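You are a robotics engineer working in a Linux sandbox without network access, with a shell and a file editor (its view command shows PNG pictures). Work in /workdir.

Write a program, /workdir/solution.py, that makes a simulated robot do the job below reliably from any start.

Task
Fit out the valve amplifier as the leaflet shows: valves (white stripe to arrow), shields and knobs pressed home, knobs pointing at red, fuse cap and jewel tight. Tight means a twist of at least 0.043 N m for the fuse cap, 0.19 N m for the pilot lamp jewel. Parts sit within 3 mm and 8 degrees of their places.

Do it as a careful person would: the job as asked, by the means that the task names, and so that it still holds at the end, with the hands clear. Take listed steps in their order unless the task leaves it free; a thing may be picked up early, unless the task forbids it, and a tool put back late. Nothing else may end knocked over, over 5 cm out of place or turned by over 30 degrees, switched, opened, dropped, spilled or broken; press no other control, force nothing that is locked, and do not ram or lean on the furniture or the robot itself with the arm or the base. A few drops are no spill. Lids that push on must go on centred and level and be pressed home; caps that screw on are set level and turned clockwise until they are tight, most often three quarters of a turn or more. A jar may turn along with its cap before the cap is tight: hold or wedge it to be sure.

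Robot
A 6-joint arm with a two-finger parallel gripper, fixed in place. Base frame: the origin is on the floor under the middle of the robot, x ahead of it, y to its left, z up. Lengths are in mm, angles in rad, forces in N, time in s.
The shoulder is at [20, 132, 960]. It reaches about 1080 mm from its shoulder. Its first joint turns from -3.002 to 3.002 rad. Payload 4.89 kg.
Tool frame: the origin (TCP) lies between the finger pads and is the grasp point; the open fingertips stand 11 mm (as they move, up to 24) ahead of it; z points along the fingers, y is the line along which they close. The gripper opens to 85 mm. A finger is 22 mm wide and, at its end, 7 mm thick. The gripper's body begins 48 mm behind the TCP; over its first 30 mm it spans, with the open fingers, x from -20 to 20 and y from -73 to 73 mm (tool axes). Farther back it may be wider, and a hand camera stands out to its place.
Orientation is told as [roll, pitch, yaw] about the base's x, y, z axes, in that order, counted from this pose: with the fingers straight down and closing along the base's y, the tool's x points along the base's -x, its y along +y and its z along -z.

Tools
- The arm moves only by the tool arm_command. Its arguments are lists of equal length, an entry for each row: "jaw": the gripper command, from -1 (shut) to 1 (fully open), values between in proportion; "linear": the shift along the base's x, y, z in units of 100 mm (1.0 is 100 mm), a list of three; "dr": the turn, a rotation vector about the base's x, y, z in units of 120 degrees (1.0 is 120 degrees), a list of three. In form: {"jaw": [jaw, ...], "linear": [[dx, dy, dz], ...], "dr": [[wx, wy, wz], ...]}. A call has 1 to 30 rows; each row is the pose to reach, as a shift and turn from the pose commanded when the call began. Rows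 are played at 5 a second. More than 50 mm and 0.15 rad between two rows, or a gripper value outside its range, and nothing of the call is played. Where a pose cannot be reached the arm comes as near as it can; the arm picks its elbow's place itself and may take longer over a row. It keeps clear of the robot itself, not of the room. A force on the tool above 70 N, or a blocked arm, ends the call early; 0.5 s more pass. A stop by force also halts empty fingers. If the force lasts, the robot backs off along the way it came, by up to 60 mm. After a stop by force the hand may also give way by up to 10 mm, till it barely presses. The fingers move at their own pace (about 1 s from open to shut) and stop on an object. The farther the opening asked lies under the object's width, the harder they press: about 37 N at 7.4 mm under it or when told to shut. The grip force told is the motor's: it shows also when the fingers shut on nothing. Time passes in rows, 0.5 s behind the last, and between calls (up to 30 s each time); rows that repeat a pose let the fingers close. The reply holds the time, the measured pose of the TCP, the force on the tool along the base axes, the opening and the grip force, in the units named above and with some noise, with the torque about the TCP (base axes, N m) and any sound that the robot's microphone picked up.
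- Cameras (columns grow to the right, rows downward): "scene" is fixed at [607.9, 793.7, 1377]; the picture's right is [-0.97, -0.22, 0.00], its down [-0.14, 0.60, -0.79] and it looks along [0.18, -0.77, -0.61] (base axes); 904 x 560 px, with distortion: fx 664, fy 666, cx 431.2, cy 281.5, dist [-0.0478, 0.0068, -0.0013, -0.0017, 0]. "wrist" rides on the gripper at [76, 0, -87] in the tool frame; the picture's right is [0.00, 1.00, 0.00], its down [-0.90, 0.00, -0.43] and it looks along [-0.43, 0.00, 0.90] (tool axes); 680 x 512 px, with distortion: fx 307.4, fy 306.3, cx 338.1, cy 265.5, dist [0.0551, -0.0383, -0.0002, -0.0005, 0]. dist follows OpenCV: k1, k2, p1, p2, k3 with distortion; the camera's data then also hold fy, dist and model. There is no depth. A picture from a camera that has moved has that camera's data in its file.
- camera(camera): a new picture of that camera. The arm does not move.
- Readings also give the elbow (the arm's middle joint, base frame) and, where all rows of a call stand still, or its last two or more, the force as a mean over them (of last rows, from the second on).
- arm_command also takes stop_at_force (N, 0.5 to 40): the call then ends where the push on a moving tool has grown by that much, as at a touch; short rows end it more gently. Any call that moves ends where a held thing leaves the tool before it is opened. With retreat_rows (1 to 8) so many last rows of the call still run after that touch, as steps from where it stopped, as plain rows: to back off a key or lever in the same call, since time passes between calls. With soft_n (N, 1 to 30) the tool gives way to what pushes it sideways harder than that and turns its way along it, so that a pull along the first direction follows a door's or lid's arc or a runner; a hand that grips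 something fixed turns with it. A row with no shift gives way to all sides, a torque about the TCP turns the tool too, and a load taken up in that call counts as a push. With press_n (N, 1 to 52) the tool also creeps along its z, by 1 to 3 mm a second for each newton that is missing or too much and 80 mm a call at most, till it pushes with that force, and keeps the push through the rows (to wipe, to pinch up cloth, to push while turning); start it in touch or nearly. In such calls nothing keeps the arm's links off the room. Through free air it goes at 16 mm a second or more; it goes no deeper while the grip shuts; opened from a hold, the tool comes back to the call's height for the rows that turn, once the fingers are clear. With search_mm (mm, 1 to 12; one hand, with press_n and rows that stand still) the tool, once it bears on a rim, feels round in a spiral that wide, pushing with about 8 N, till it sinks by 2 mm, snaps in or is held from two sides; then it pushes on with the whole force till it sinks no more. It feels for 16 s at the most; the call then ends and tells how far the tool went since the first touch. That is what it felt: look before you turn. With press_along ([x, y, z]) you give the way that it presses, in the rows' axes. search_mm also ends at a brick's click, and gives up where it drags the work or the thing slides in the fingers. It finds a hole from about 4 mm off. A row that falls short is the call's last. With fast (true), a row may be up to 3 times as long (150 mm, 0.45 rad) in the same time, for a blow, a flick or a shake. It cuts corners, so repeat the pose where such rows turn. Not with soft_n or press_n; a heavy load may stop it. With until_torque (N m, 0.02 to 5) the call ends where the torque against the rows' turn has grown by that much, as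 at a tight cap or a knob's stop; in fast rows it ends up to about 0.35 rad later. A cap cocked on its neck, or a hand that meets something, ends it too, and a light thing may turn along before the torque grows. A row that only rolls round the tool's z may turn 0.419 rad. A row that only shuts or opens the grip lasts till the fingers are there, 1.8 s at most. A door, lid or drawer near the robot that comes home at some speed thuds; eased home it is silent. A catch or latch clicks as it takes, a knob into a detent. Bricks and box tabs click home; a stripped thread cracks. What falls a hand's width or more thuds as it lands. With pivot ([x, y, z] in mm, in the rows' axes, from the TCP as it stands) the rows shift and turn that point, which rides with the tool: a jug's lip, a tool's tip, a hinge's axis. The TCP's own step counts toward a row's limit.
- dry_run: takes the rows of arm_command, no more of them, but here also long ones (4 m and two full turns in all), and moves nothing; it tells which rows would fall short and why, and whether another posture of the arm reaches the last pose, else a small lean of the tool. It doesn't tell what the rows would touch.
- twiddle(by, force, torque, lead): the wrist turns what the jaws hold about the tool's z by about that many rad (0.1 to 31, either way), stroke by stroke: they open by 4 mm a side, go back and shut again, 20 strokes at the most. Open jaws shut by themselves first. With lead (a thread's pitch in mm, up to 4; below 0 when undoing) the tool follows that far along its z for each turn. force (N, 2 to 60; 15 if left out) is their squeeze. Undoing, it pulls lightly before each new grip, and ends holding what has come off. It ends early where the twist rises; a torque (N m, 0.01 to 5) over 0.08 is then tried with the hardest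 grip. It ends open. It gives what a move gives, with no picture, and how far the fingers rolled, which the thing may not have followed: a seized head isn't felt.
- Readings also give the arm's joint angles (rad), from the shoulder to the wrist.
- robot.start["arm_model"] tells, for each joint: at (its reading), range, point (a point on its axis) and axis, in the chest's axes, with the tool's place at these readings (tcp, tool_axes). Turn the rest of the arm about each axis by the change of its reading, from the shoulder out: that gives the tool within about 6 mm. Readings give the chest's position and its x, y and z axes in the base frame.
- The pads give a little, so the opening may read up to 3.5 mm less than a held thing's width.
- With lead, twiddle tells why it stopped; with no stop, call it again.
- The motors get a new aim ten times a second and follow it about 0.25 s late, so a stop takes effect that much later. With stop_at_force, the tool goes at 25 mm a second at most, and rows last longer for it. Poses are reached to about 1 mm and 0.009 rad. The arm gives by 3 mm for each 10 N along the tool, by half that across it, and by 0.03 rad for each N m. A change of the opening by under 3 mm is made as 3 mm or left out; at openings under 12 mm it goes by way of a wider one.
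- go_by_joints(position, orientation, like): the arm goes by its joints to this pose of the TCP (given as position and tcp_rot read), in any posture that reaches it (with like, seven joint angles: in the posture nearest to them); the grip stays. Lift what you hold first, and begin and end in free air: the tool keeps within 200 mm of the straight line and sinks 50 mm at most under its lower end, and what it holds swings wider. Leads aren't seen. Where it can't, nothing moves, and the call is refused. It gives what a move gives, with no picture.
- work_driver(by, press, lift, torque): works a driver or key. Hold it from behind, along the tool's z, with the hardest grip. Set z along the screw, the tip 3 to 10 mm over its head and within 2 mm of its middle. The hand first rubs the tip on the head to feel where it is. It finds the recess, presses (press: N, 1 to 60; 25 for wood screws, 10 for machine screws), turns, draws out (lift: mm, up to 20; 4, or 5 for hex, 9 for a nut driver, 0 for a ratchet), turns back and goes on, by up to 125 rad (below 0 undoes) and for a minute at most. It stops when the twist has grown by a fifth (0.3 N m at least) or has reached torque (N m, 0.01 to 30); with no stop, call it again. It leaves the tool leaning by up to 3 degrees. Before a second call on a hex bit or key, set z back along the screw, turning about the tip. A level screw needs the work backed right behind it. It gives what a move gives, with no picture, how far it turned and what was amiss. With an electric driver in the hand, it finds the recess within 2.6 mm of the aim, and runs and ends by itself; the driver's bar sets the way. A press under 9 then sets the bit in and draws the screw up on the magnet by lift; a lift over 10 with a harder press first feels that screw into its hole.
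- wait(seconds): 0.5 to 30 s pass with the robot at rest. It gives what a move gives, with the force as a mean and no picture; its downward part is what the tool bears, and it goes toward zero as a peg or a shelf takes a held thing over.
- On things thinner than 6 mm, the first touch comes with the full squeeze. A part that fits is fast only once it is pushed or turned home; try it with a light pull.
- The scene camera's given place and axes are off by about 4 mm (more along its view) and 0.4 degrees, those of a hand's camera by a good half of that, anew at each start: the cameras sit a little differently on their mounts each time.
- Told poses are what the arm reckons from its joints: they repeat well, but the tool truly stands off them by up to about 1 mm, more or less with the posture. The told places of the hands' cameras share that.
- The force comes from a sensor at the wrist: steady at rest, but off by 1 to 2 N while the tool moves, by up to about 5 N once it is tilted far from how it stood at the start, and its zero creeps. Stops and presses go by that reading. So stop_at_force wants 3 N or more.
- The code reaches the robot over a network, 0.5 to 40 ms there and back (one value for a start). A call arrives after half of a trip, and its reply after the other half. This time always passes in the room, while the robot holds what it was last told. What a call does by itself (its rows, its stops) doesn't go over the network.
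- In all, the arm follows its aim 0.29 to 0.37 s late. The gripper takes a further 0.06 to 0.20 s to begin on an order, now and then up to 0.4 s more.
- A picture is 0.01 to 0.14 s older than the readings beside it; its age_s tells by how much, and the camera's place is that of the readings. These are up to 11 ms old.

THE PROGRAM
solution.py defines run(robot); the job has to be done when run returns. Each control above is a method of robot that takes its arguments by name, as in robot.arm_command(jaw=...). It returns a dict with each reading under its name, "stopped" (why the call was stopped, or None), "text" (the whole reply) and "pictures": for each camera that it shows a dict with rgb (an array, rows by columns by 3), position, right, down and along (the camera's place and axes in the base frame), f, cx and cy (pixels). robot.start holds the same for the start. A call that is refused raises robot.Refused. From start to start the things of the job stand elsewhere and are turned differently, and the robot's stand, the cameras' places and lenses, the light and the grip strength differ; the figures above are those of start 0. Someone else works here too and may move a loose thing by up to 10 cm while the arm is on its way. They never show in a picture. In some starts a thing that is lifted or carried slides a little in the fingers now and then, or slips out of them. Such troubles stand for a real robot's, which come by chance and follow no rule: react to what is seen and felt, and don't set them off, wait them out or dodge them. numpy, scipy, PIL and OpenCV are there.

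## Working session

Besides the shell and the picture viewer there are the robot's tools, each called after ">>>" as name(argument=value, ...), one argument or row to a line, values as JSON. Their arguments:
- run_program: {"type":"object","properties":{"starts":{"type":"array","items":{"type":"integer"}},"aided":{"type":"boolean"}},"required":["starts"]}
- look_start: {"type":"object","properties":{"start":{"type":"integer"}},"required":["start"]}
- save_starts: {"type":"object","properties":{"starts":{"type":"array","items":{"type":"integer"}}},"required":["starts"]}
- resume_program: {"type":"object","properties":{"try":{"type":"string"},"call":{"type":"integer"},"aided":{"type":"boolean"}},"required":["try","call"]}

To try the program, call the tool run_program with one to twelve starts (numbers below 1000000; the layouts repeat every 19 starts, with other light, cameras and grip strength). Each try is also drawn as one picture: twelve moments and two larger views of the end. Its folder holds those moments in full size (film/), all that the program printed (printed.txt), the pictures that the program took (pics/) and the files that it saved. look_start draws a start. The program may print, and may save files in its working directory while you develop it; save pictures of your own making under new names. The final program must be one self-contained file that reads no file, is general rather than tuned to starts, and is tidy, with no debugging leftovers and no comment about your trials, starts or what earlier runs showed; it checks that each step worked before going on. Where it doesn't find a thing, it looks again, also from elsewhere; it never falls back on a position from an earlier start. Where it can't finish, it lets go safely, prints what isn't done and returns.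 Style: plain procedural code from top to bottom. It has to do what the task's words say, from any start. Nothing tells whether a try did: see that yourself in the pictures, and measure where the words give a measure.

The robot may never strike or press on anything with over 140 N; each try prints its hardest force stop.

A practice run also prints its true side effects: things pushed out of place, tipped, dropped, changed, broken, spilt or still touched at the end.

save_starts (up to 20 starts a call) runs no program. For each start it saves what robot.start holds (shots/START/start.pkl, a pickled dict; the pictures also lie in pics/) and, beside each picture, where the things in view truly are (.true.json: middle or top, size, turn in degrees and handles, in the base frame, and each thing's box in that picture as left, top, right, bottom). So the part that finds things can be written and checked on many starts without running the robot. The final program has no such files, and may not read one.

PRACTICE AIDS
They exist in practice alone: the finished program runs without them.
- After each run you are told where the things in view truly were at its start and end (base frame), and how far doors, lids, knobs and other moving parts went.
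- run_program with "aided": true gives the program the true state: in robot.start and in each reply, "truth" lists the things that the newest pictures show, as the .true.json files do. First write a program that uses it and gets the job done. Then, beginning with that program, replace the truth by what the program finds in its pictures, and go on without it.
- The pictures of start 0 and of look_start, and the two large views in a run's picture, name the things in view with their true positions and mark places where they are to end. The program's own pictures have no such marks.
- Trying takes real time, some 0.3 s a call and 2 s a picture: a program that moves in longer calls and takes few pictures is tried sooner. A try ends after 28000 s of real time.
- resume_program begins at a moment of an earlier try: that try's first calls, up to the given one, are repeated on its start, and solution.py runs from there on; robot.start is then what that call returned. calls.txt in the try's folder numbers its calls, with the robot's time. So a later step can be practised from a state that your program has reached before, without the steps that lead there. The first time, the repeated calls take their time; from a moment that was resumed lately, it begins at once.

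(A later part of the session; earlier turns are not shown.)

View /workdir/v/g0.png

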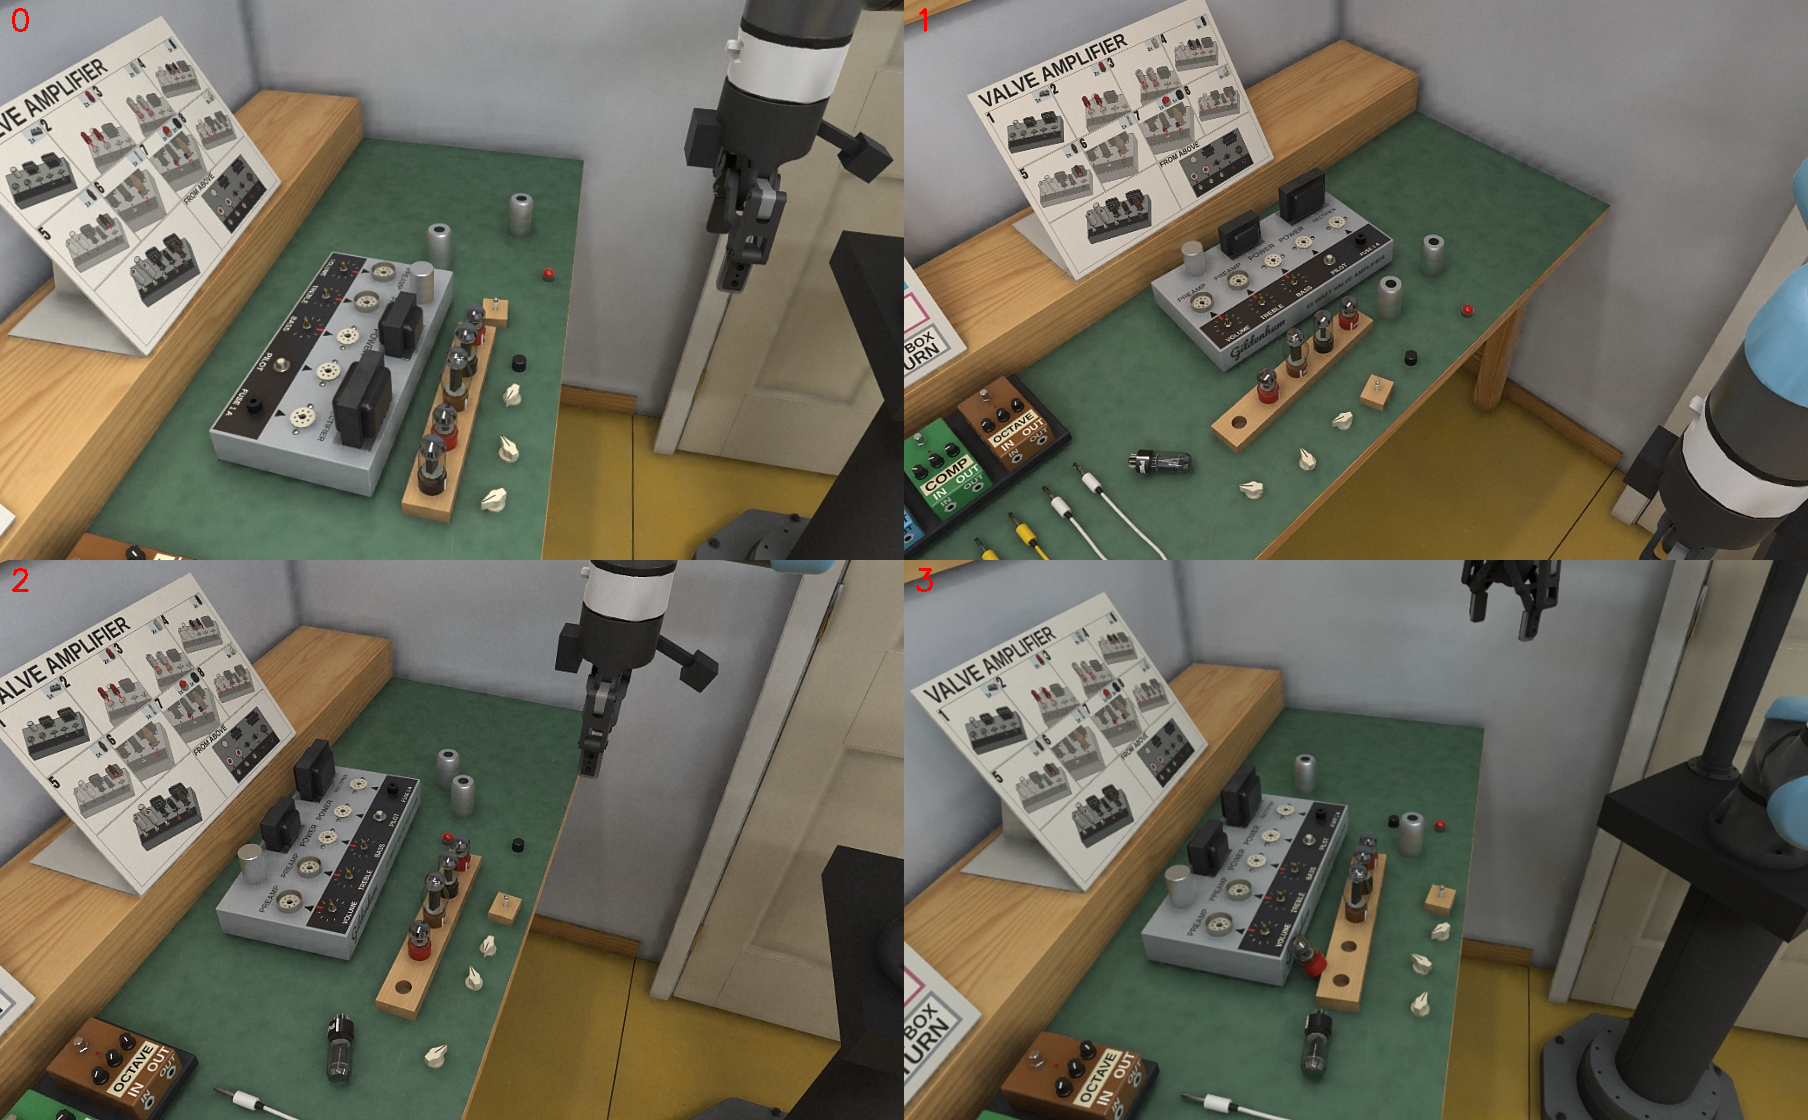

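View /workdir/v/g1.png

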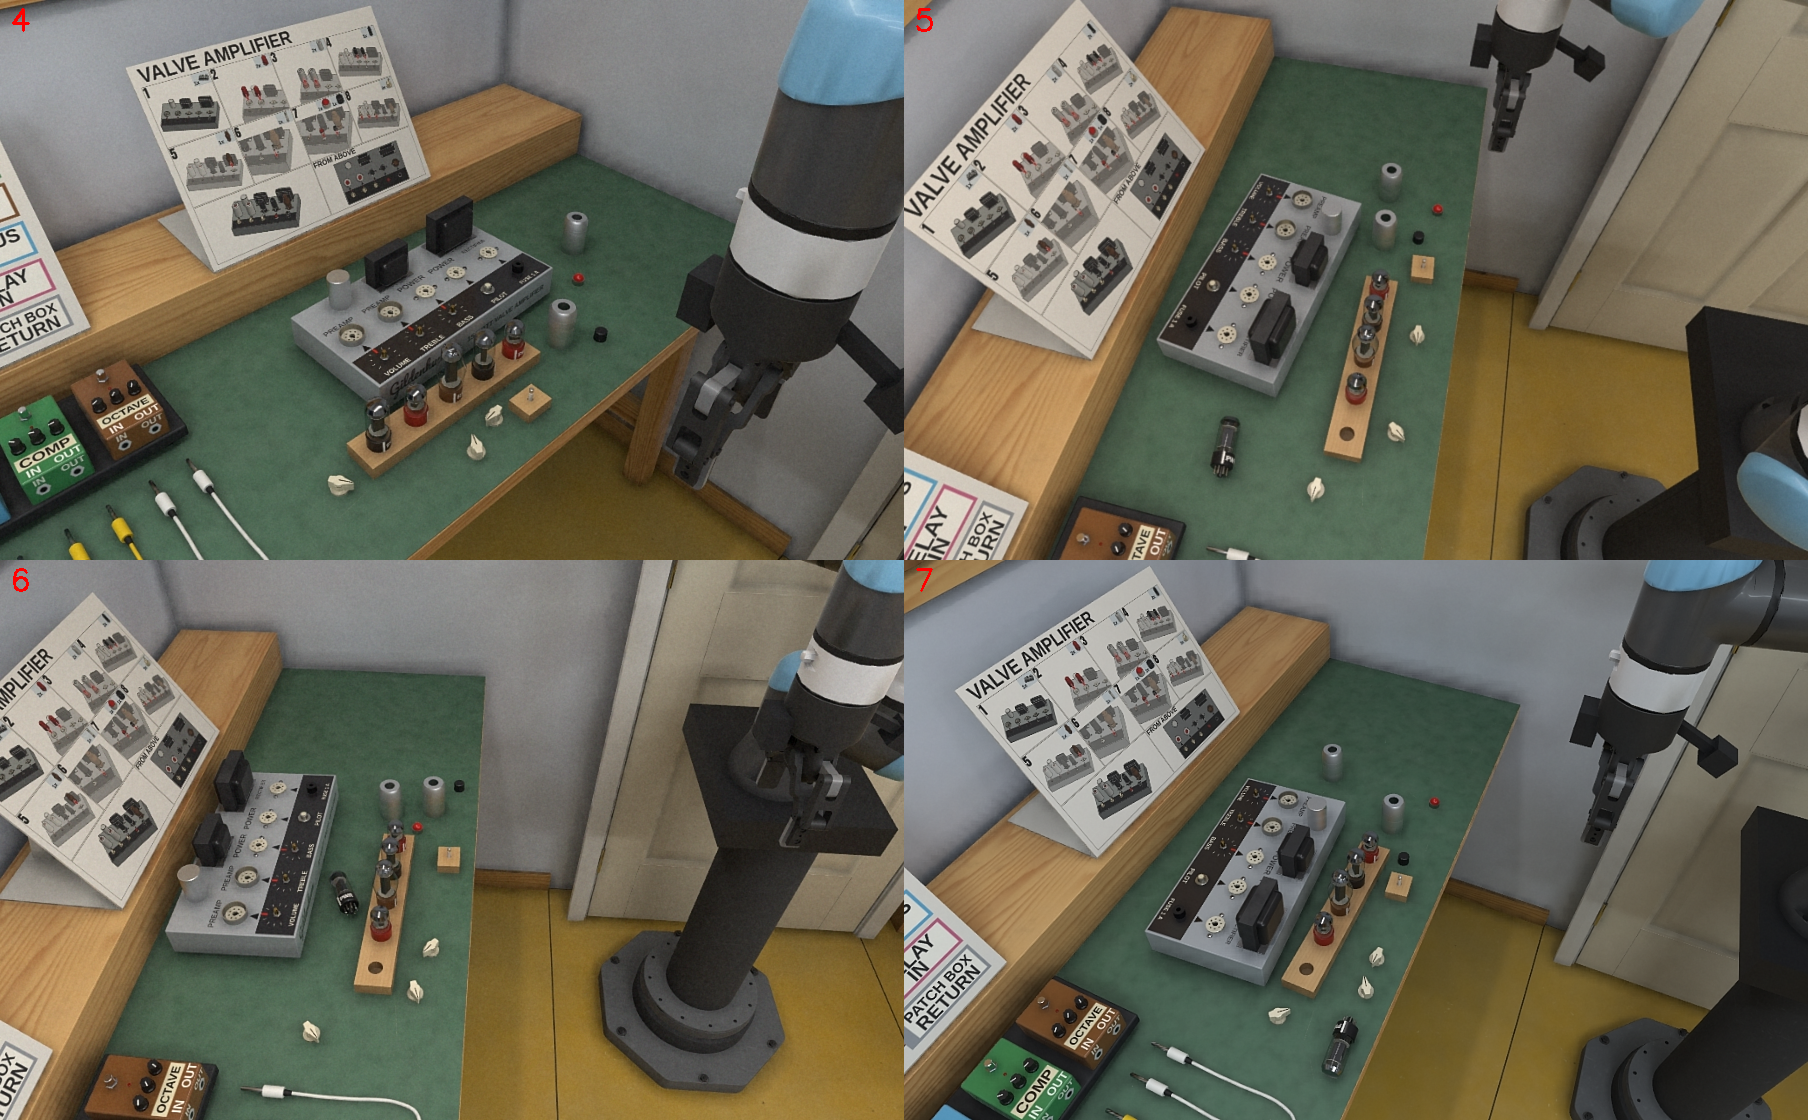

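View /workdir/v/g2.png

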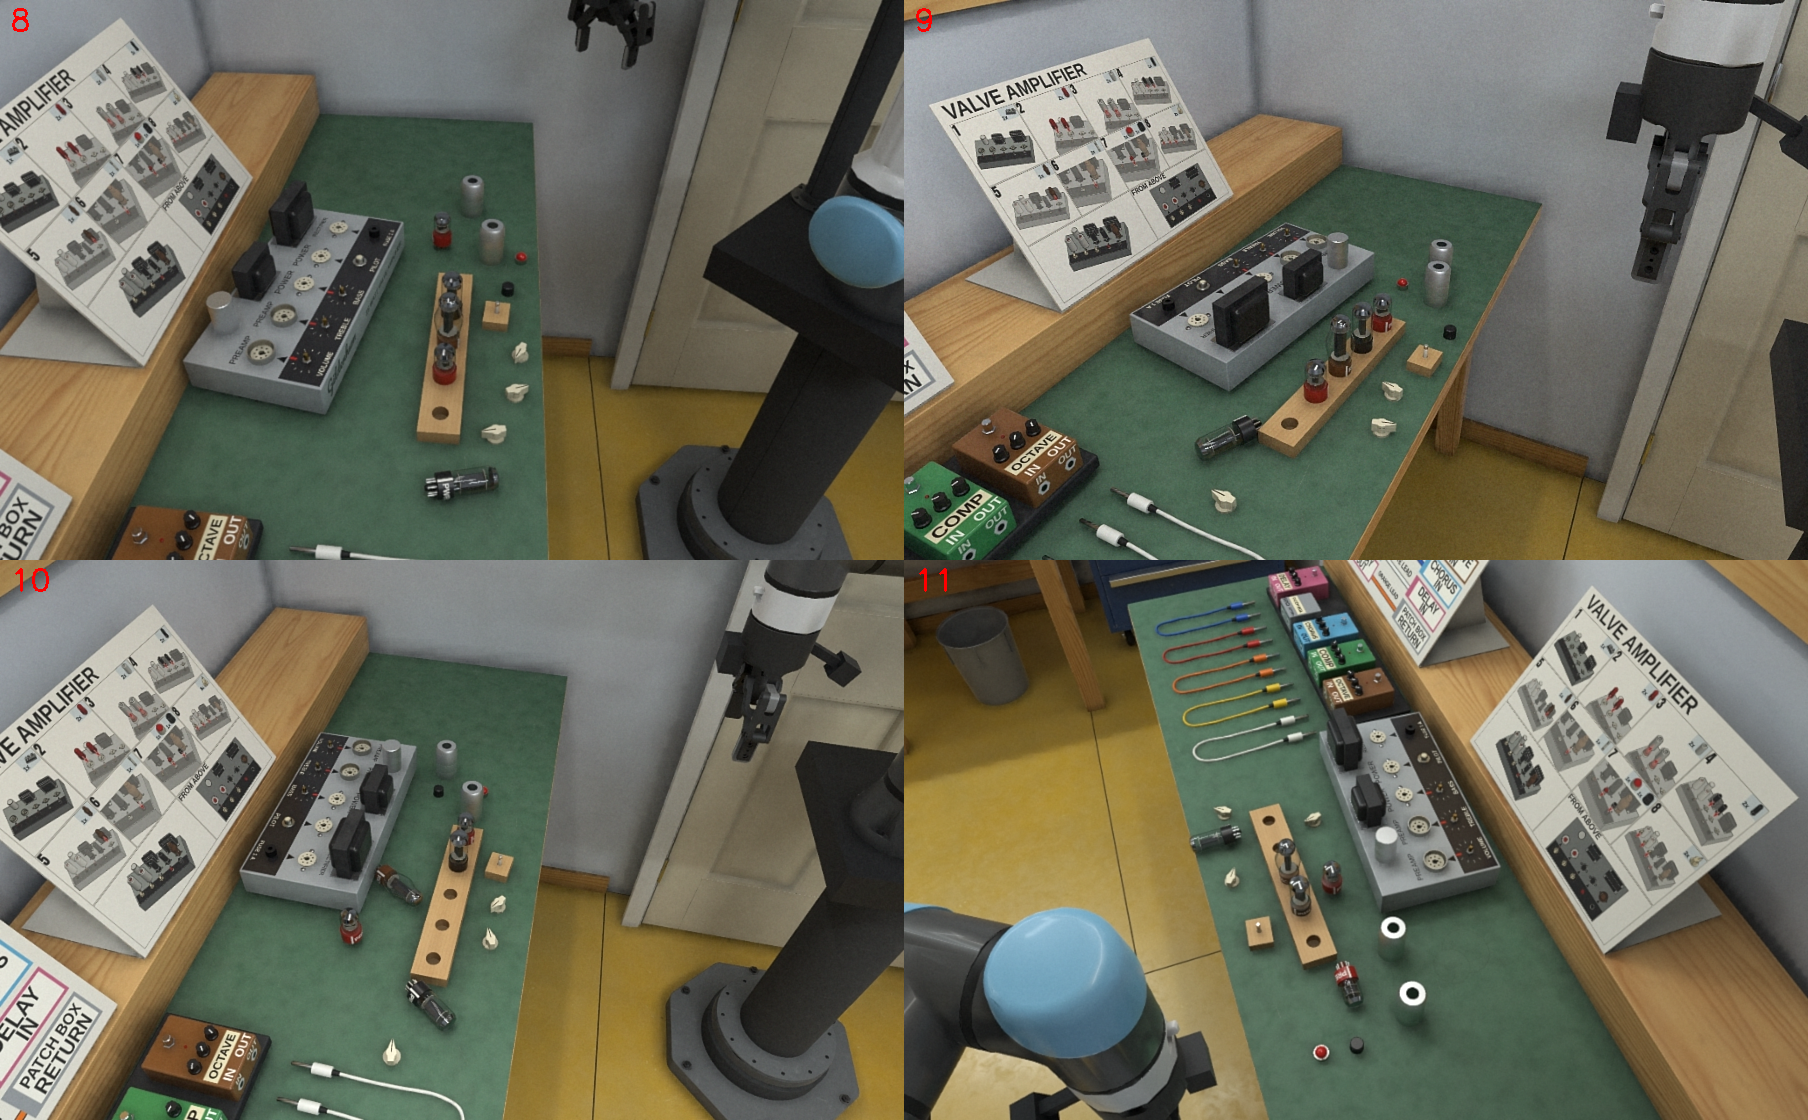

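View /workdir/v/g3.png

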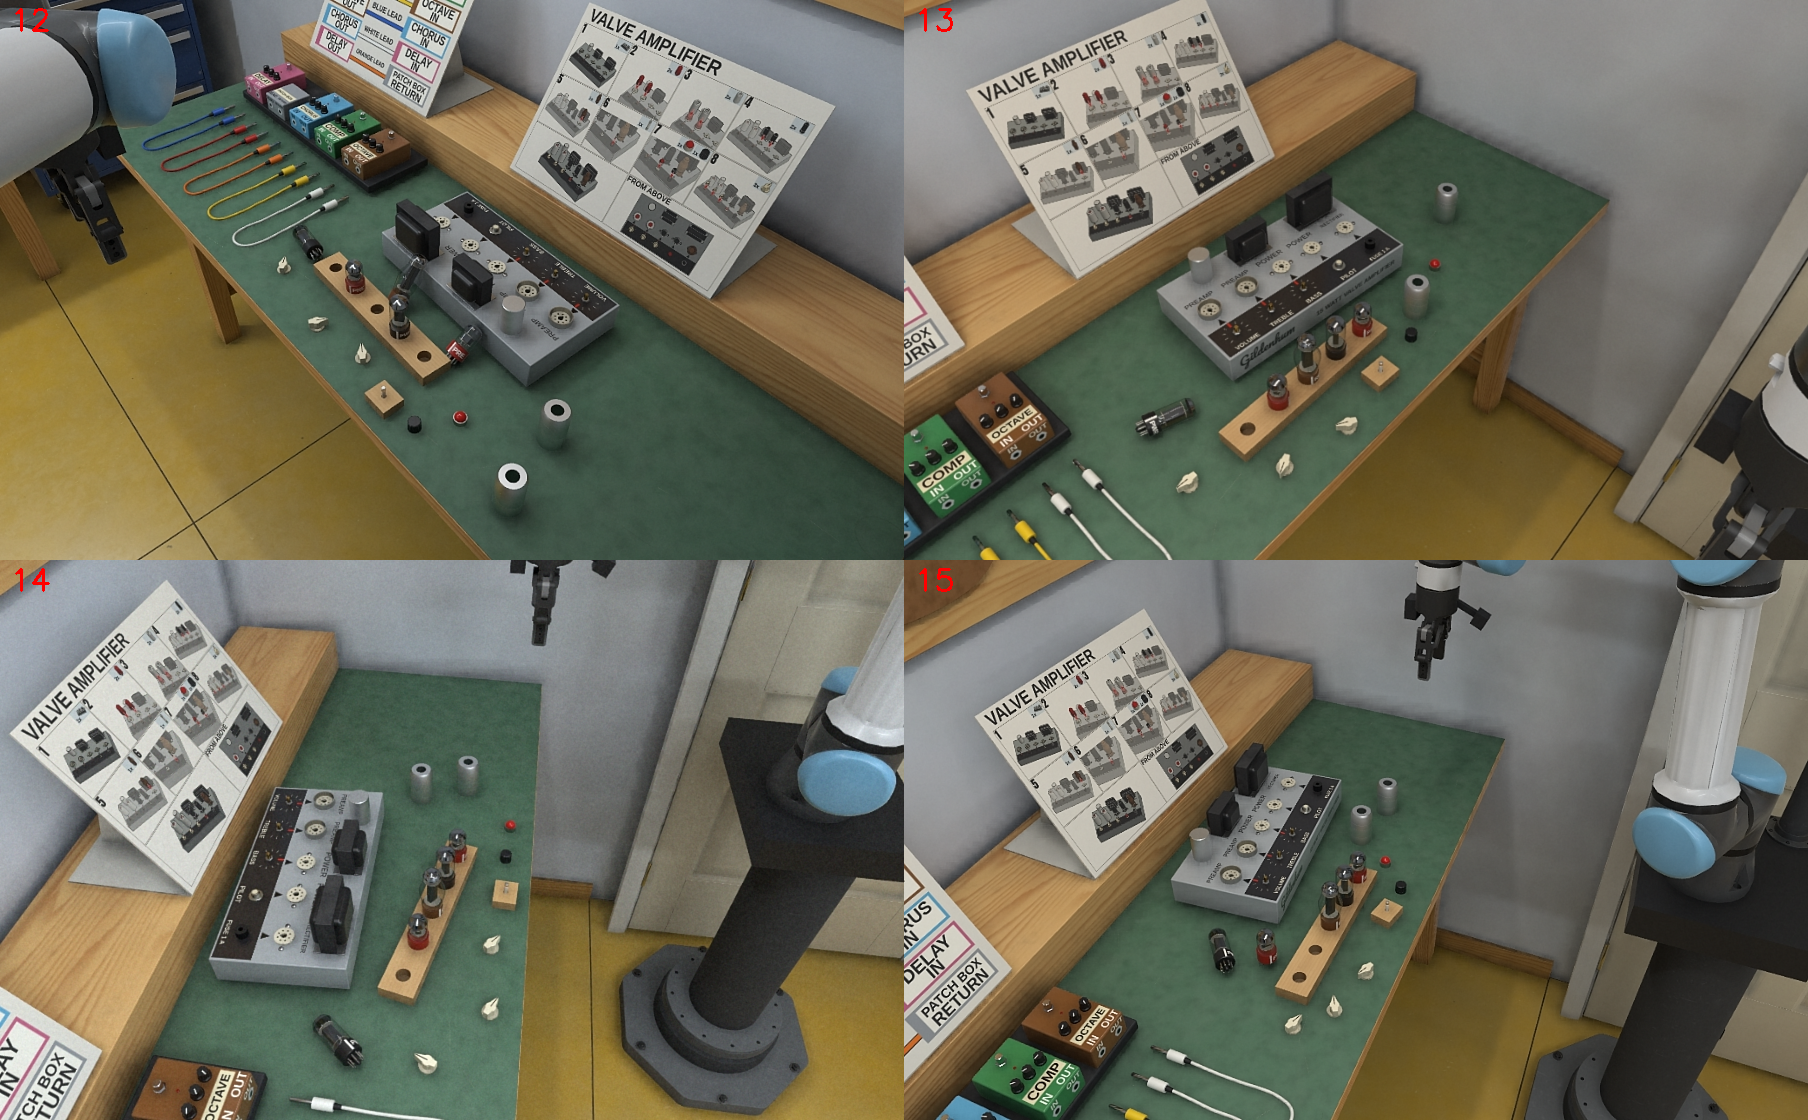

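View /workdir/v/g4.png

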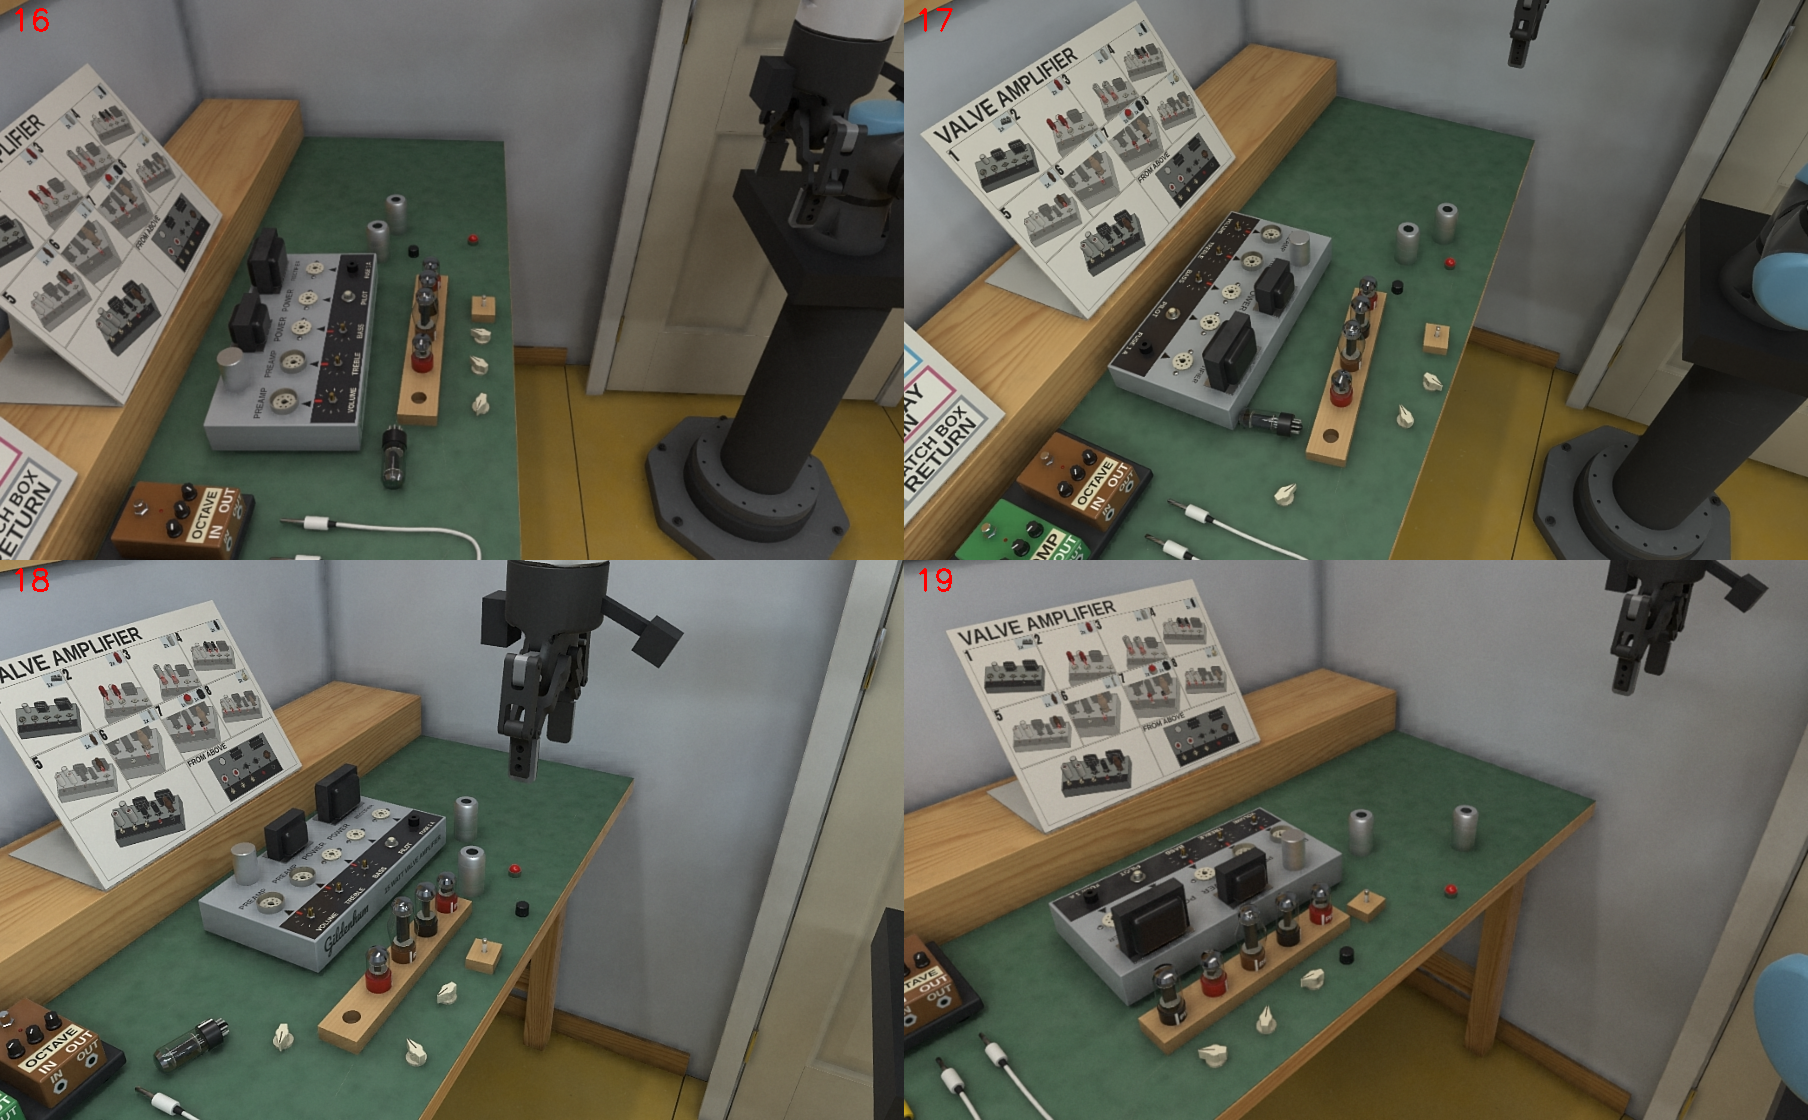

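```bash
cd /workdir; python3 -c "
import pickle,json,numpy as np,cv2
for s in range(19):
    t=json.load(open(f'shots/{s}/pics/000_scene.true.json'))['things']
    for x in t:
        if x['tilt']!=0 or (x['foot_top_z'][0] not in (740,746,744)): print(s,x['name'],x['centre'],x['size'],x['yaw'],x['tilt'],x['foot_top_z'],[k for k in x if k not in('name','centre','size','yaw','tilt','foot_top_z','box')])
"
```

```text
1 power valve [817.0, 496.0, 755.0] [32.0, 32.0, 86.0] 130.0 91 [736.0, 775.0] []
2 power valve [742.0, 331.0, 755.0] [32.0, 32.0, 86.0] 23.0 91 [736.0, 775.0] []
3 preamp valve [772.0, -175.0, 773.0] [32.0, 32.0, 68.0] -76.0 29 [733.0, 814.0] []
3 power valve [821.0, -70.0, 755.0] [32.0, 32.0, 86.0] -38.0 91 [732.0, 778.0] []
5 power valve [823.0, 145.0, 755.0] [32.0, 32.0, 86.0] -173.0 91 [736.0, 775.0] []
6 power valve [783.0, 304.0, 755.0] [32.0, 32.0, 86.0] -151.0 91 [732.0, 778.0] []
7 power valve [669.0, 475.0, 755.0] [32.0, 32.0, 86.0] 5.0 91 [736.0, 775.0] []
8 power valve [716.0, -174.0, 755.0] [32.0, 32.0, 86.0] 60.0 91 [736.0, 775.0] []
9 power valve [778.0, 304.0, 755.0] [32.0, 32.0, 86.0] -30.0 91 [732.0, 778.0] []
10 power valve [752.0, 459.0, 755.0] [32.0, 32.0, 86.0] 54.0 91 [732.0, 778.0] []
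10 rectifier valve [847.0, 269.0, 758.0] [39.0, 39.0, 102.0] 59.0 86 [727.0, 789.0] []
11 preamp valve [739.0, 71.0, 755.0] [32.0, 32.0, 68.0] 178.0 93 [735.0, 776.0] []
11 power valve [620.0, 386.0, 755.0] [32.0, 32.0, 86.0] 88.0 91 [732.0, 778.0] []
12 preamp valve [663.0, 203.0, 765.0] [32.0, 32.0, 68.0] -99.0 55 [730.0, 800.0] []
12 power valve [619.0, 554.0, 755.0] [32.0, 32.0, 86.0] 171.0 91 [736.0, 775.0] []
12 rectifier valve [671.0, 343.0, 782.0] [39.0, 39.0, 102.0] -26.0 37 [727.0, 838.0] []
13 power valve [863.0, 502.0, 755.0] [32.0, 32.0, 86.0] 162.0 91 [736.0, 775.0] []
14 power valve [764.0, 546.0, 755.0] [32.0, 32.0, 86.0] -127.0 91 [736.0, 775.0] []
15 power valve [749.0, 435.0, 755.0] [32.0, 32.0, 86.0] -139.0 91 [736.0, 775.0] []
16 power valve [785.0, 482.0, 755.0] [32.0, 32.0, 86.0] -169.0 93 [733.0, 778.0] []
17 power valve [687.0, 480.0, 755.0] [32.0, 32.0, 86.0] 104.0 91 [732.0, 778.0] []
18 power valve [841.0, 357.0, 755.0] [32.0, 32.0, 86.0] -19.0 91 [736.0, 775.0] []
```

```bash
cd /workdir; mkdir -p dev; cat > dev/base.py <<'EOF'
import time, pickle
import numpy as np
import cv2
from scipy.spatial.transform import Rotation as Rot
DOWN = np.diag([-1.0, 1.0, -1.0])
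def rz(a): return Rot.from_rotvec([0,0,a]).as_matrix()
def ry(a): return Rot.from_rotvec([0,a,0]).as_matrix()
def rx(a): return Rot.from_rotvec([a,0,0]).as_matrix()
def pose_of(r):
    return np.array(r['position'],float), Rot.from_euler('xyz', r['tcp_rot']).as_matrix() @ DOWN
S={}
def init(robot):
    S['r']=robot; S['last']=robot.start; S['jaw']=1.0; S['n']=0
    S['p'],S['R']=pose_of(robot.start)
def move(p,R=None,jaw=None,step=40,hold=0,verbose=True,**kw):
    p=np.array(p,float)
    if R is None: R=S['R']
    if jaw is not None: S['jaw']=jaw
    while True:
        d=p-S['p']; w=Rot.from_matrix(R@S['R'].T).as_rotvec()
        n=max(1,int(np.ceil(max(np.linalg.norm(d)/step,np.linalg.norm(w)/0.14))))
        m=min(n,30-hold)
        f=[(i+1)/n for i in range(m)]+[m/n]*hold
        t0=time.time()
        r=S['r'].arm_command(jaw=[S['jaw']]*len(f),linear=[list(d*a/100) for a in f],dr=[list(w*a/np.radians(120)) for a in f],**kw)
        S['last']=r
        S['p']=S['p']+d*m/n; S['R']=Rot.from_rotvec(w*m/n).as_matrix()@S['R']
        pm,Rm=pose_of(r)
        if verbose: print('move t',r['t'],'p',pm,'err',np.round(pm-S['p'],1),np.round(Rot.from_matrix(Rm@S['R'].T).as_rotvec(),3),'F',r['force'],'T',r['torque'],'op',r['opening'],r['gripper_force'],r['stopped'],'real',round(time.time()-t0,1))
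        if r['stopped'] or kw:
            S['p'],S['R']=pm,Rm
            return r
        if m==n: return r
def snap(name='wrist',tag=''):
    t0=time.time()
    r=S['r'].camera(camera=name)
    pic=dict(r['pictures'][name]); pic['tcp'],pic['R']=pose_of(r if 'position' in r else S['last']); pic['truth']=r.get('truth')
    pic['opening']=S['last']['opening']
    pickle.dump(pic,open(f"s{S['n']:03d}{tag}.pkl",'wb')); S['n']+=1
    return pic
def look(target,dist,yaw,lean=0.0):
    "camera at dist from target; lean 0 = camera axis vertical"
    R=rz(yaw)@ry(0.445-lean)@DOWN
    along=R@np.array([-0.43,0,0.903])
    p=np.array(target,float)-along*dist-R@np.array([76,0,-87.])
    move(p,R,hold=1)
    return snap()
EOF
cat dev/base.py > solution.py; cat >> solution.py <<'EOF'
def run(robot):
    import os,sys
    print(os.getcwd(), sys.version)
    init(robot)
    r=move([550,250,1080],DOWN)
    print(r['text']); print(list(r.keys()), list(r['pictures'].keys()))
    r=robot.camera(camera='wrist'); print(r['text']); print(list(r.keys()))
    print(robot.dry_run(jaw=[1,1],linear=[[3,0,0],[7,0,0]],dr=[[0,0,0],[0,0,0]]))
    move([800,100,1100],ry(-0.6)@DOWN,hold=1); snap()
    move([880,100,1080],ry(-0.6)@DOWN,hold=1); snap(); snap('scene')
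    move([700,200,1100],DOWN,hold=1); snap()
    look([720,230,740],450,0)
    look([811,227,790],260,0)
    look([811,300,790],200,0)
    look([811,150,790],200,0)
    move([640,320,900],DOWN,hold=1); snap()
    move([590,320,830],DOWN,hold=1); snap()
    move([590,320,950],DOWN,hold=1)
    print(S['last']['text'])
EOF
```

```text
(no output)
```

>>> run_program(
  starts=[4],
  aided=true,
)

```text
start 4: the program ran to its end; ended at 20 s after 23 calls; force stops 0; side effects: none; picture: runs/002_start4/film.png
truly, at the start (base frame, mm): amplifier chassis middle [811.0, 227.0, 801.0], turned -87.0 degrees; mains fuse middle [588.0, 245.0, 760.0], turned -90.0 degrees; preamp valve middle [662.0, 380.0, 781.0], turned -65.0 degrees; preamp valve middle [662.0, 200.0, 781.0], turned -125.0 degrees; valve shield middle [647.0, 114.0, 773.0], turned -95.0 degrees; valve shield middle [783.0, -86.0, 773.0], turned -99.0 degrees; power valve middle [662.0, 440.0, 790.0], turned -105.0 degrees; power valve middle [662.0, 260.0, 790.0], turned -50.0 degrees; rectifier valve middle [662.0, 320.0, 797.0], turned -115.0 degrees; fuse cap middle [609.0, 65.0, 748.0], turned -89.0 degrees; pilot lamp jewel middle [716.0, -18.0, 748.0], turned 80.0 degrees; pointer knob middle [651.0, 506.0, 748.0], turned 126.0 degrees; pointer knob middle [585.0, 349.0, 748.0], turned -116.0 degrees; pointer knob middle [605.0, 298.0, 748.0], turned 10.0 degrees; fuse block middle [588.0, 245.0, 748.0], turned -90.0 degrees
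truly, at the end (base frame, mm): amplifier chassis middle [811.0, 227.0, 801.0], turned -87.0 degrees; mains fuse middle [588.0, 245.0, 760.0], turned -90.0 degrees; preamp valve middle [662.0, 380.0, 781.0], turned -65.0 degrees; preamp valve middle [662.0, 200.0, 781.0], turned -125.0 degrees; valve shield middle [647.0, 114.0, 773.0], turned -95.0 degrees; valve shield middle [783.0, -86.0, 773.0], turned -99.0 degrees; power valve middle [662.0, 440.0, 790.0], turned -105.0 degrees; power valve middle [662.0, 260.0, 790.0], turned -50.0 degrees; rectifier valve middle [662.0, 320.0, 797.0], turned -115.0 degrees; fuse cap middle [609.0, 65.0, 748.0], turned -89.0 degrees; pilot lamp jewel middle [716.0, -18.0, 748.0], turned 80.0 degrees; pointer knob middle [651.0, 506.0, 748.0], turned 126.0 degrees; pointer knob middle [585.0, 349.0, 748.0], turned -116.0 degrees; pointer knob middle [605.0, 298.0, 748.0], turned 10.0 degrees; fuse block middle [588.0, 245.0, 748.0], turned -90.0 degrees; valve block middle [662.0, 320.0, 750.0], turned -90.0 degrees
[740.0, 756.0]}, {'name': 'pointer knob', 'centre': [585.0, 349.0, 748.0], 'size': [21.0, 30.0, 16.0], 'yaw': -116.0, 'tilt': 0, 'foot_top_z': [740.0, 756.0]}, {'name': 'pointer knob', 'centre': [605.0, 298.0, 748.0], 'size': [21.0, 30.0, 16.0], 'yaw': 10.0, 'tilt': 0, 'foot_top_z': [740.0, 756.0]}, {'name': 'fuse block', 'centre': [588.0, 245.0, 748.0], 'size': [44.0, 36.0, 16.0], 'yaw': -90.0, 'tilt': 0, 'foot_top_z': [740.0, 756.0]}, {'name': 'valve block', 'centre': [662.0, 320.0, 750.0], 'size': [300.0, 52.0, 20.0], 'yaw': -90.0, 'tilt': 0, 'foot_top_z': [740.0, 760.0]}], 'pictures': {}}
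move t 4.8 p [ 799.6   99.6 1100. ] err [-0.4 -0.4  0. ] [ 0.    -0.001  0.004] F [-1.5, -0.5, -0.8] T [0.07, -0.19, 0.07] op 85.3 0.0 None real 1.2
move t 6.3 p [ 880.    99.7 1079.7] err [ 0.  -0.3 -0.3] [ 0.    -0.001  0.004] F [-1.8, -0.5, -0.5] T [0.06, -0.2, 0.07] op 85.3 0.1 None real 0.7
move t 8.4 p [ 699.7  200.  1100.4] err [-0.3  0.   0.4] [-0.002 -0.002 -0.   ] F [0.0, -0.2, -0.2] T [0.04, 0.01, 0.0] op 85.3 0.0 None real 1.0
move t 10.3 p [ 749.9  229.8 1077.4] err [-1.5 -0.2 -1.4] [ 0.    -0.006  0.002] F [1.1, 0.9, -0.5] T [-0.11, 0.14, 0.01] op 85.3 0.1 None real 1.0
move t 11.2 p [ 749.6  229.7 1077.6] err [-92.7   2.7 138.8] [ 0.    -0.006  0.002] F [1.0, 1.1, -0.5] T [-0.13, 0.12, 0.02] op 85.3 0.0 None real 0.5
move t 12.7 p [ 749.5  302.2 1017.8] err [-92.8   2.2 139. ] [-0.002 -0.005  0.003] F [1.2, 0.2, -0.5] T [-0.02, 0.17, -0.03] op 85.3 0.0 None real 0.7
move t 14.3 p [ 749.7  152.8 1017.4] err [-92.6   2.8 138.6] [ 0.002 -0.005  0.001] F [1.2, 1.2, -1.0] T [-0.17, 0.21, 0.04] op 85.3 0.0 None real 0.7
move t 16.6 p [ 547.4  322.6 1038.6] err [-92.6   2.6 138.6] [ 0.002 -0.007  0.002] F [-0.3, 0.1, -0.5] T [-0.02, -0.06, -0.01] op 85.3 0.1 None real 1.1
move t 18.1 p [497.1 322.9 969.3] err [-92.9   2.9 139.3] [ 0.001 -0.005  0.002] F [0.3, -0.9, -0.3] T [0.12, 0.04, 0.01] op 85.3 0.2 None real 0.9
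move t 19.6 p [ 497.2  322.4 1088.9] err [-92.8   2.4 138.9] [ 0.001 -0.005  0.002] F [0.1, -0.2, -0.5] T [0.03, 0.0, 0.0] op 85.3 0.2 None real 0.7
t: 19.6
position: [497.2, 322.4, 1088.9]
tcp_rot: [0.001, -0.005, 0.002]
force: [0.1, -0.2, -0.5]
torque: [0.03, 0.0, 0.0]
opening: 85.3
gripper_force: 0.2
joint angles: [0.386, 0.086, 0.0, 1.62, 1.712, 1.571, 0.386]
elbow: [91.0, 20.1, 1382.9]
joints allow a turn about the tool's z of: [2.618, -3.316]
chest position: [-0.1, -0.1, 960.1]
chest axes: [[1.0, 0.0, 0.0], [0.0, 1.0, 0.0], [0.0, 0.0, 1.0]]
```

```bash
cd /workdir; ls runs/*; ls runs/002_start4/pics; cut -c1-700 runs/002_start4/printed.txt | head -60; cat runs/002_start4/calls.txt | cut -c1-300
```

```text
calls.txt
film
film.png
pics
printed.txt
s000.pkl
s001.pkl
s002.pkl
s003.pkl
s004.pkl
s005.pkl
s006.pkl
s007.pkl
s008.pkl
s009.pkl
solution.py
000_scene.json
000_scene.png
000_wrist.json
000_wrist.png
002_wrist.json
002_wrist.png
005_wrist.json
005_wrist.png
008_wrist.json
008_wrist.png
009_scene.json
009_scene.png
011_wrist.json
011_wrist.png
013_wrist.json
013_wrist.png
015_wrist.json
015_wrist.png
018_wrist.json
018_wrist.png
020_wrist.json
020_wrist.png
022_wrist.json
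022_wrist.png
025_wrist.json
025_wrist.png
/workdir/runs/002_start4 3.13.15 (main, Aug  5 2026, 12:25:43) [GCC 15.3.0]
move t 2.3 p [ 550.   250.3 1079.7] err [ 0.   0.3 -0.3] [0.001 0.002 0.002] F [-0.1, 0.5, -0.4] T [-0.09, -0.01, -0.03] op 85.3 0.0 None real 1.2
t: 2.3
position: [550.0, 250.3, 1079.7]
tcp_rot: [0.001, 0.002, 0.002]
force: [-0.1, 0.5, -0.4]
torque: [-0.09, -0.01, -0.03]
opening: 85.3
gripper_force: 0.0
joint angles: [0.225, 0.11, 0.0, 1.616, 1.724, 1.569, 0.223]
elbow: [104.1, 16.9, 1382.0]
joints allow a turn about the tool's z of: [2.793, -3.142]
chest position: [-0.1, -0.1, 960.1]
chest axes: [[1.0, -0.0001, 0.0], [0.0001, 1.0, 0.0], [0.0, 0.0, 1.0]]
['stopped', 'text', 't', 'position', 'tcp_rot', 'force', 'torque', 'opening', 'gripper_force', 'joint angles', 'elbow', "joints allow a turn about the tool's z of", 'chest position', 'chest axes', 'truth', 'pictures'] []
taken
['stopped', 'text', 'taken', 'truth', 'pictures']
{'stopped': None, 'text': 'would fall short: row 2 (row 2: joint 3 at its end (1 is at the shoulder); short by 382.0 mm and 0.0 rad; no clear posture reaches the last pose from here)', 'would fall short': 'row 2 (row 2: joint 3 at its end (1 is at the shoulder); short by 382.0 mm and 0.0 rad; no clear posture reaches the last pose from here)', 'truth': [{'name': 'amplifier chassis', 'centre': [811.0, 227.0, 801.0], 'size': [360.0, 190.0, 122.0], 'yaw': -87.0, 'tilt': 0, 'foot_top_z': [740.0, 862.0]}, {'name': 'mains fuse', 'centre': [588.0, 245.0, 760.0], 'size': [6.0, 6.0, 32.0], 'yaw': -90.0, 'tilt': 0, 'foot_top_z': [744.0, 776.0]}, {'name': 'preamp valve', 'centre': [662.0, 380.0, 781.0]
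move t 4.8 p [ 799.6   99.6 1100. ] err [-0.4 -0.4  0. ] [ 0.    -0.001  0.004] F [-1.5, -0.5, -0.8] T [0.07, -0.19, 0.07] op 85.3 0.0 None real 1.2
move t 6.3 p [ 880.    99.7 1079.7] err [ 0.  -0.3 -0.3] [ 0.    -0.001  0.004] F [-1.8, -0.5, -0.5] T [0.06, -0.2, 0.07] op 85.3 0.1 None real 0.7
move t 8.4 p [ 699.7  200.  1100.4] err [-0.3  0.   0.4] [-0.002 -0.002 -0.   ] F [0.0, -0.2, -0.2] T [0.04, 0.01, 0.0] op 85.3 0.0 None real 1.0
move t 10.3 p [ 749.9  229.8 1077.4] err [-1.5 -0.2 -1.4] [ 0.    -0.006  0.002] F [1.1, 0.9, -0.5] T [-0.11, 0.14, 0.01] op 85.3 0.1 None real 1.0
move t 11.2 p [ 749.6  229.7 1077.6] err [-92.7   2.7 138.8] [ 0.    -0.006  0.002] F [1.0, 1.1, -0.5] T [-0.13, 0.12, 0.02] op 85.3 0.0 None real 0.5
move t 12.7 p [ 749.5  302.2 1017.8] err [-92.8   2.2 139. ] [-0.002 -0.005  0.003] F [1.2, 0.2, -0.5] T [-0.02, 0.17, -0.03] op 85.3 0.0 None real 0.7
move t 14.3 p [ 749.7  152.8 1017.4] err [-92.6   2.8 138.6] [ 0.002 -0.005  0.001] F [1.2, 1.2, -1.0] T [-0.17, 0.21, 0.04] op 85.3 0.0 None real 0.7
move t 16.6 p [ 547.4  322.6 1038.6] err [-92.6   2.6 138.6] [ 0.002 -0.007  0.002] F [-0.3, 0.1, -0.5] T [-0.02, -0.06, -0.01] op 85.3 0.1 None real 1.1
move t 18.1 p [497.1 322.9 969.3] err [-92.9   2.9 139.3] [ 0.001 -0.005  0.002] F [0.3, -0.9, -0.3] T [0.12, 0.04, 0.01] op 85.3 0.2 None real 0.9
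move t 19.6 p [ 497.2  322.4 1088.9] err [-92.8   2.4 138.9] [ 0.001 -0.005  0.002] F [0.1, -0.2, -0.5] T [0.03, 0.0, 0.0] op 85.3 0.2 None real 0.7
t: 19.6
position: [497.2, 322.4, 1088.9]
tcp_rot: [0.001, -0.005, 0.002]
force: [0.1, -0.2, -0.5]
torque: [0.03, 0.0, 0.0]
opening: 85.3
gripper_force: 0.2
joint angles: [0.386, 0.086, 0.0, 1.62, 1.712, 1.571, 0.386]
elbow: [91.0, 20.1, 1382.9]
joints allow a turn about the tool's z of: [2.618, -3.316]
chest position: [-0.1, -0.1, 960.1]
chest axes: [[1.0, 0.0, 0.0], [0.0, 1.0, 0.0], [0.0, 0.0, 1.0]]
1 2.3 s arm_command
2 2.3 s camera
3 2.4 s dry_run
4 4.8 s arm_command
5 4.8 s camera
6 6.3 s arm_command
7 6.3 s camera
8 6.4 s camera
9 8.4 s arm_command
10 8.4 s camera
11 10.3 s arm_command
12 10.3 s camera
13 11.2 s arm_command
14 11.2 s camera
15 12.7 s arm_command
16 12.7 s camera
17 14.3 s arm_command
18 14.4 s camera
19 16.6 s arm_command
20 16.7 s camera
21 18.1 s arm_command
22 18.1 s camera
23 19.6 s arm_command
```

```bash
cd /workdir; cat > dev/mont.py <<'EOF'
import sys,cv2,numpy as np,pickle
def load(f):
    if f.endswith('.pkl'): return pickle.load(open(f,'rb'))['rgb'][:,:,::-1].copy()
    return cv2.imread(f)
def mont(ims,cols,out,scale=1.0,labels=None):
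    ims=[cv2.resize(i,None,fx=scale,fy=scale,interpolation=cv2.INTER_CUBIC if scale>1 else cv2.INTER_AREA) for i in ims]
    h=max(i.shape[0] for i in ims); w=max(i.shape[1] for i in ims)
    rows=(len(ims)+cols-1)//cols
    M=np.zeros((rows*h,cols*w,3),np.uint8)
    for k,i in enumerate(ims):
        if i.ndim==2: i=cv2.cvtColor(i,cv2.COLOR_GRAY2BGR)
        i=np.ascontiguousarray(i)
        if labels: cv2.putText(i,str(labels[k]),(4,16),0,0.5,(0,255,255),1)
        M[k//cols*h:k//cols*h+i.shape[0],k%cols*w:k%cols*w+i.shape[1]]=i
    cv2.imwrite(out,M)
if __name__=='__main__':
    out,cols,scale=sys.argv[1],int(sys.argv[2]),float(sys.argv[3])
    fs=sys.argv[4:]
    mont([load(f) for f in fs],cols,out,scale,[f.split('/')[-1] for f in fs])
EOF
python3 dev/mont.py v/a.png 1 2.5 runs/002_start4/s001.pkl; python3 dev/mont.py v/b.png 2 1.3 runs/002_start4/s00[3467].pkl
```

```text
(no output)
```

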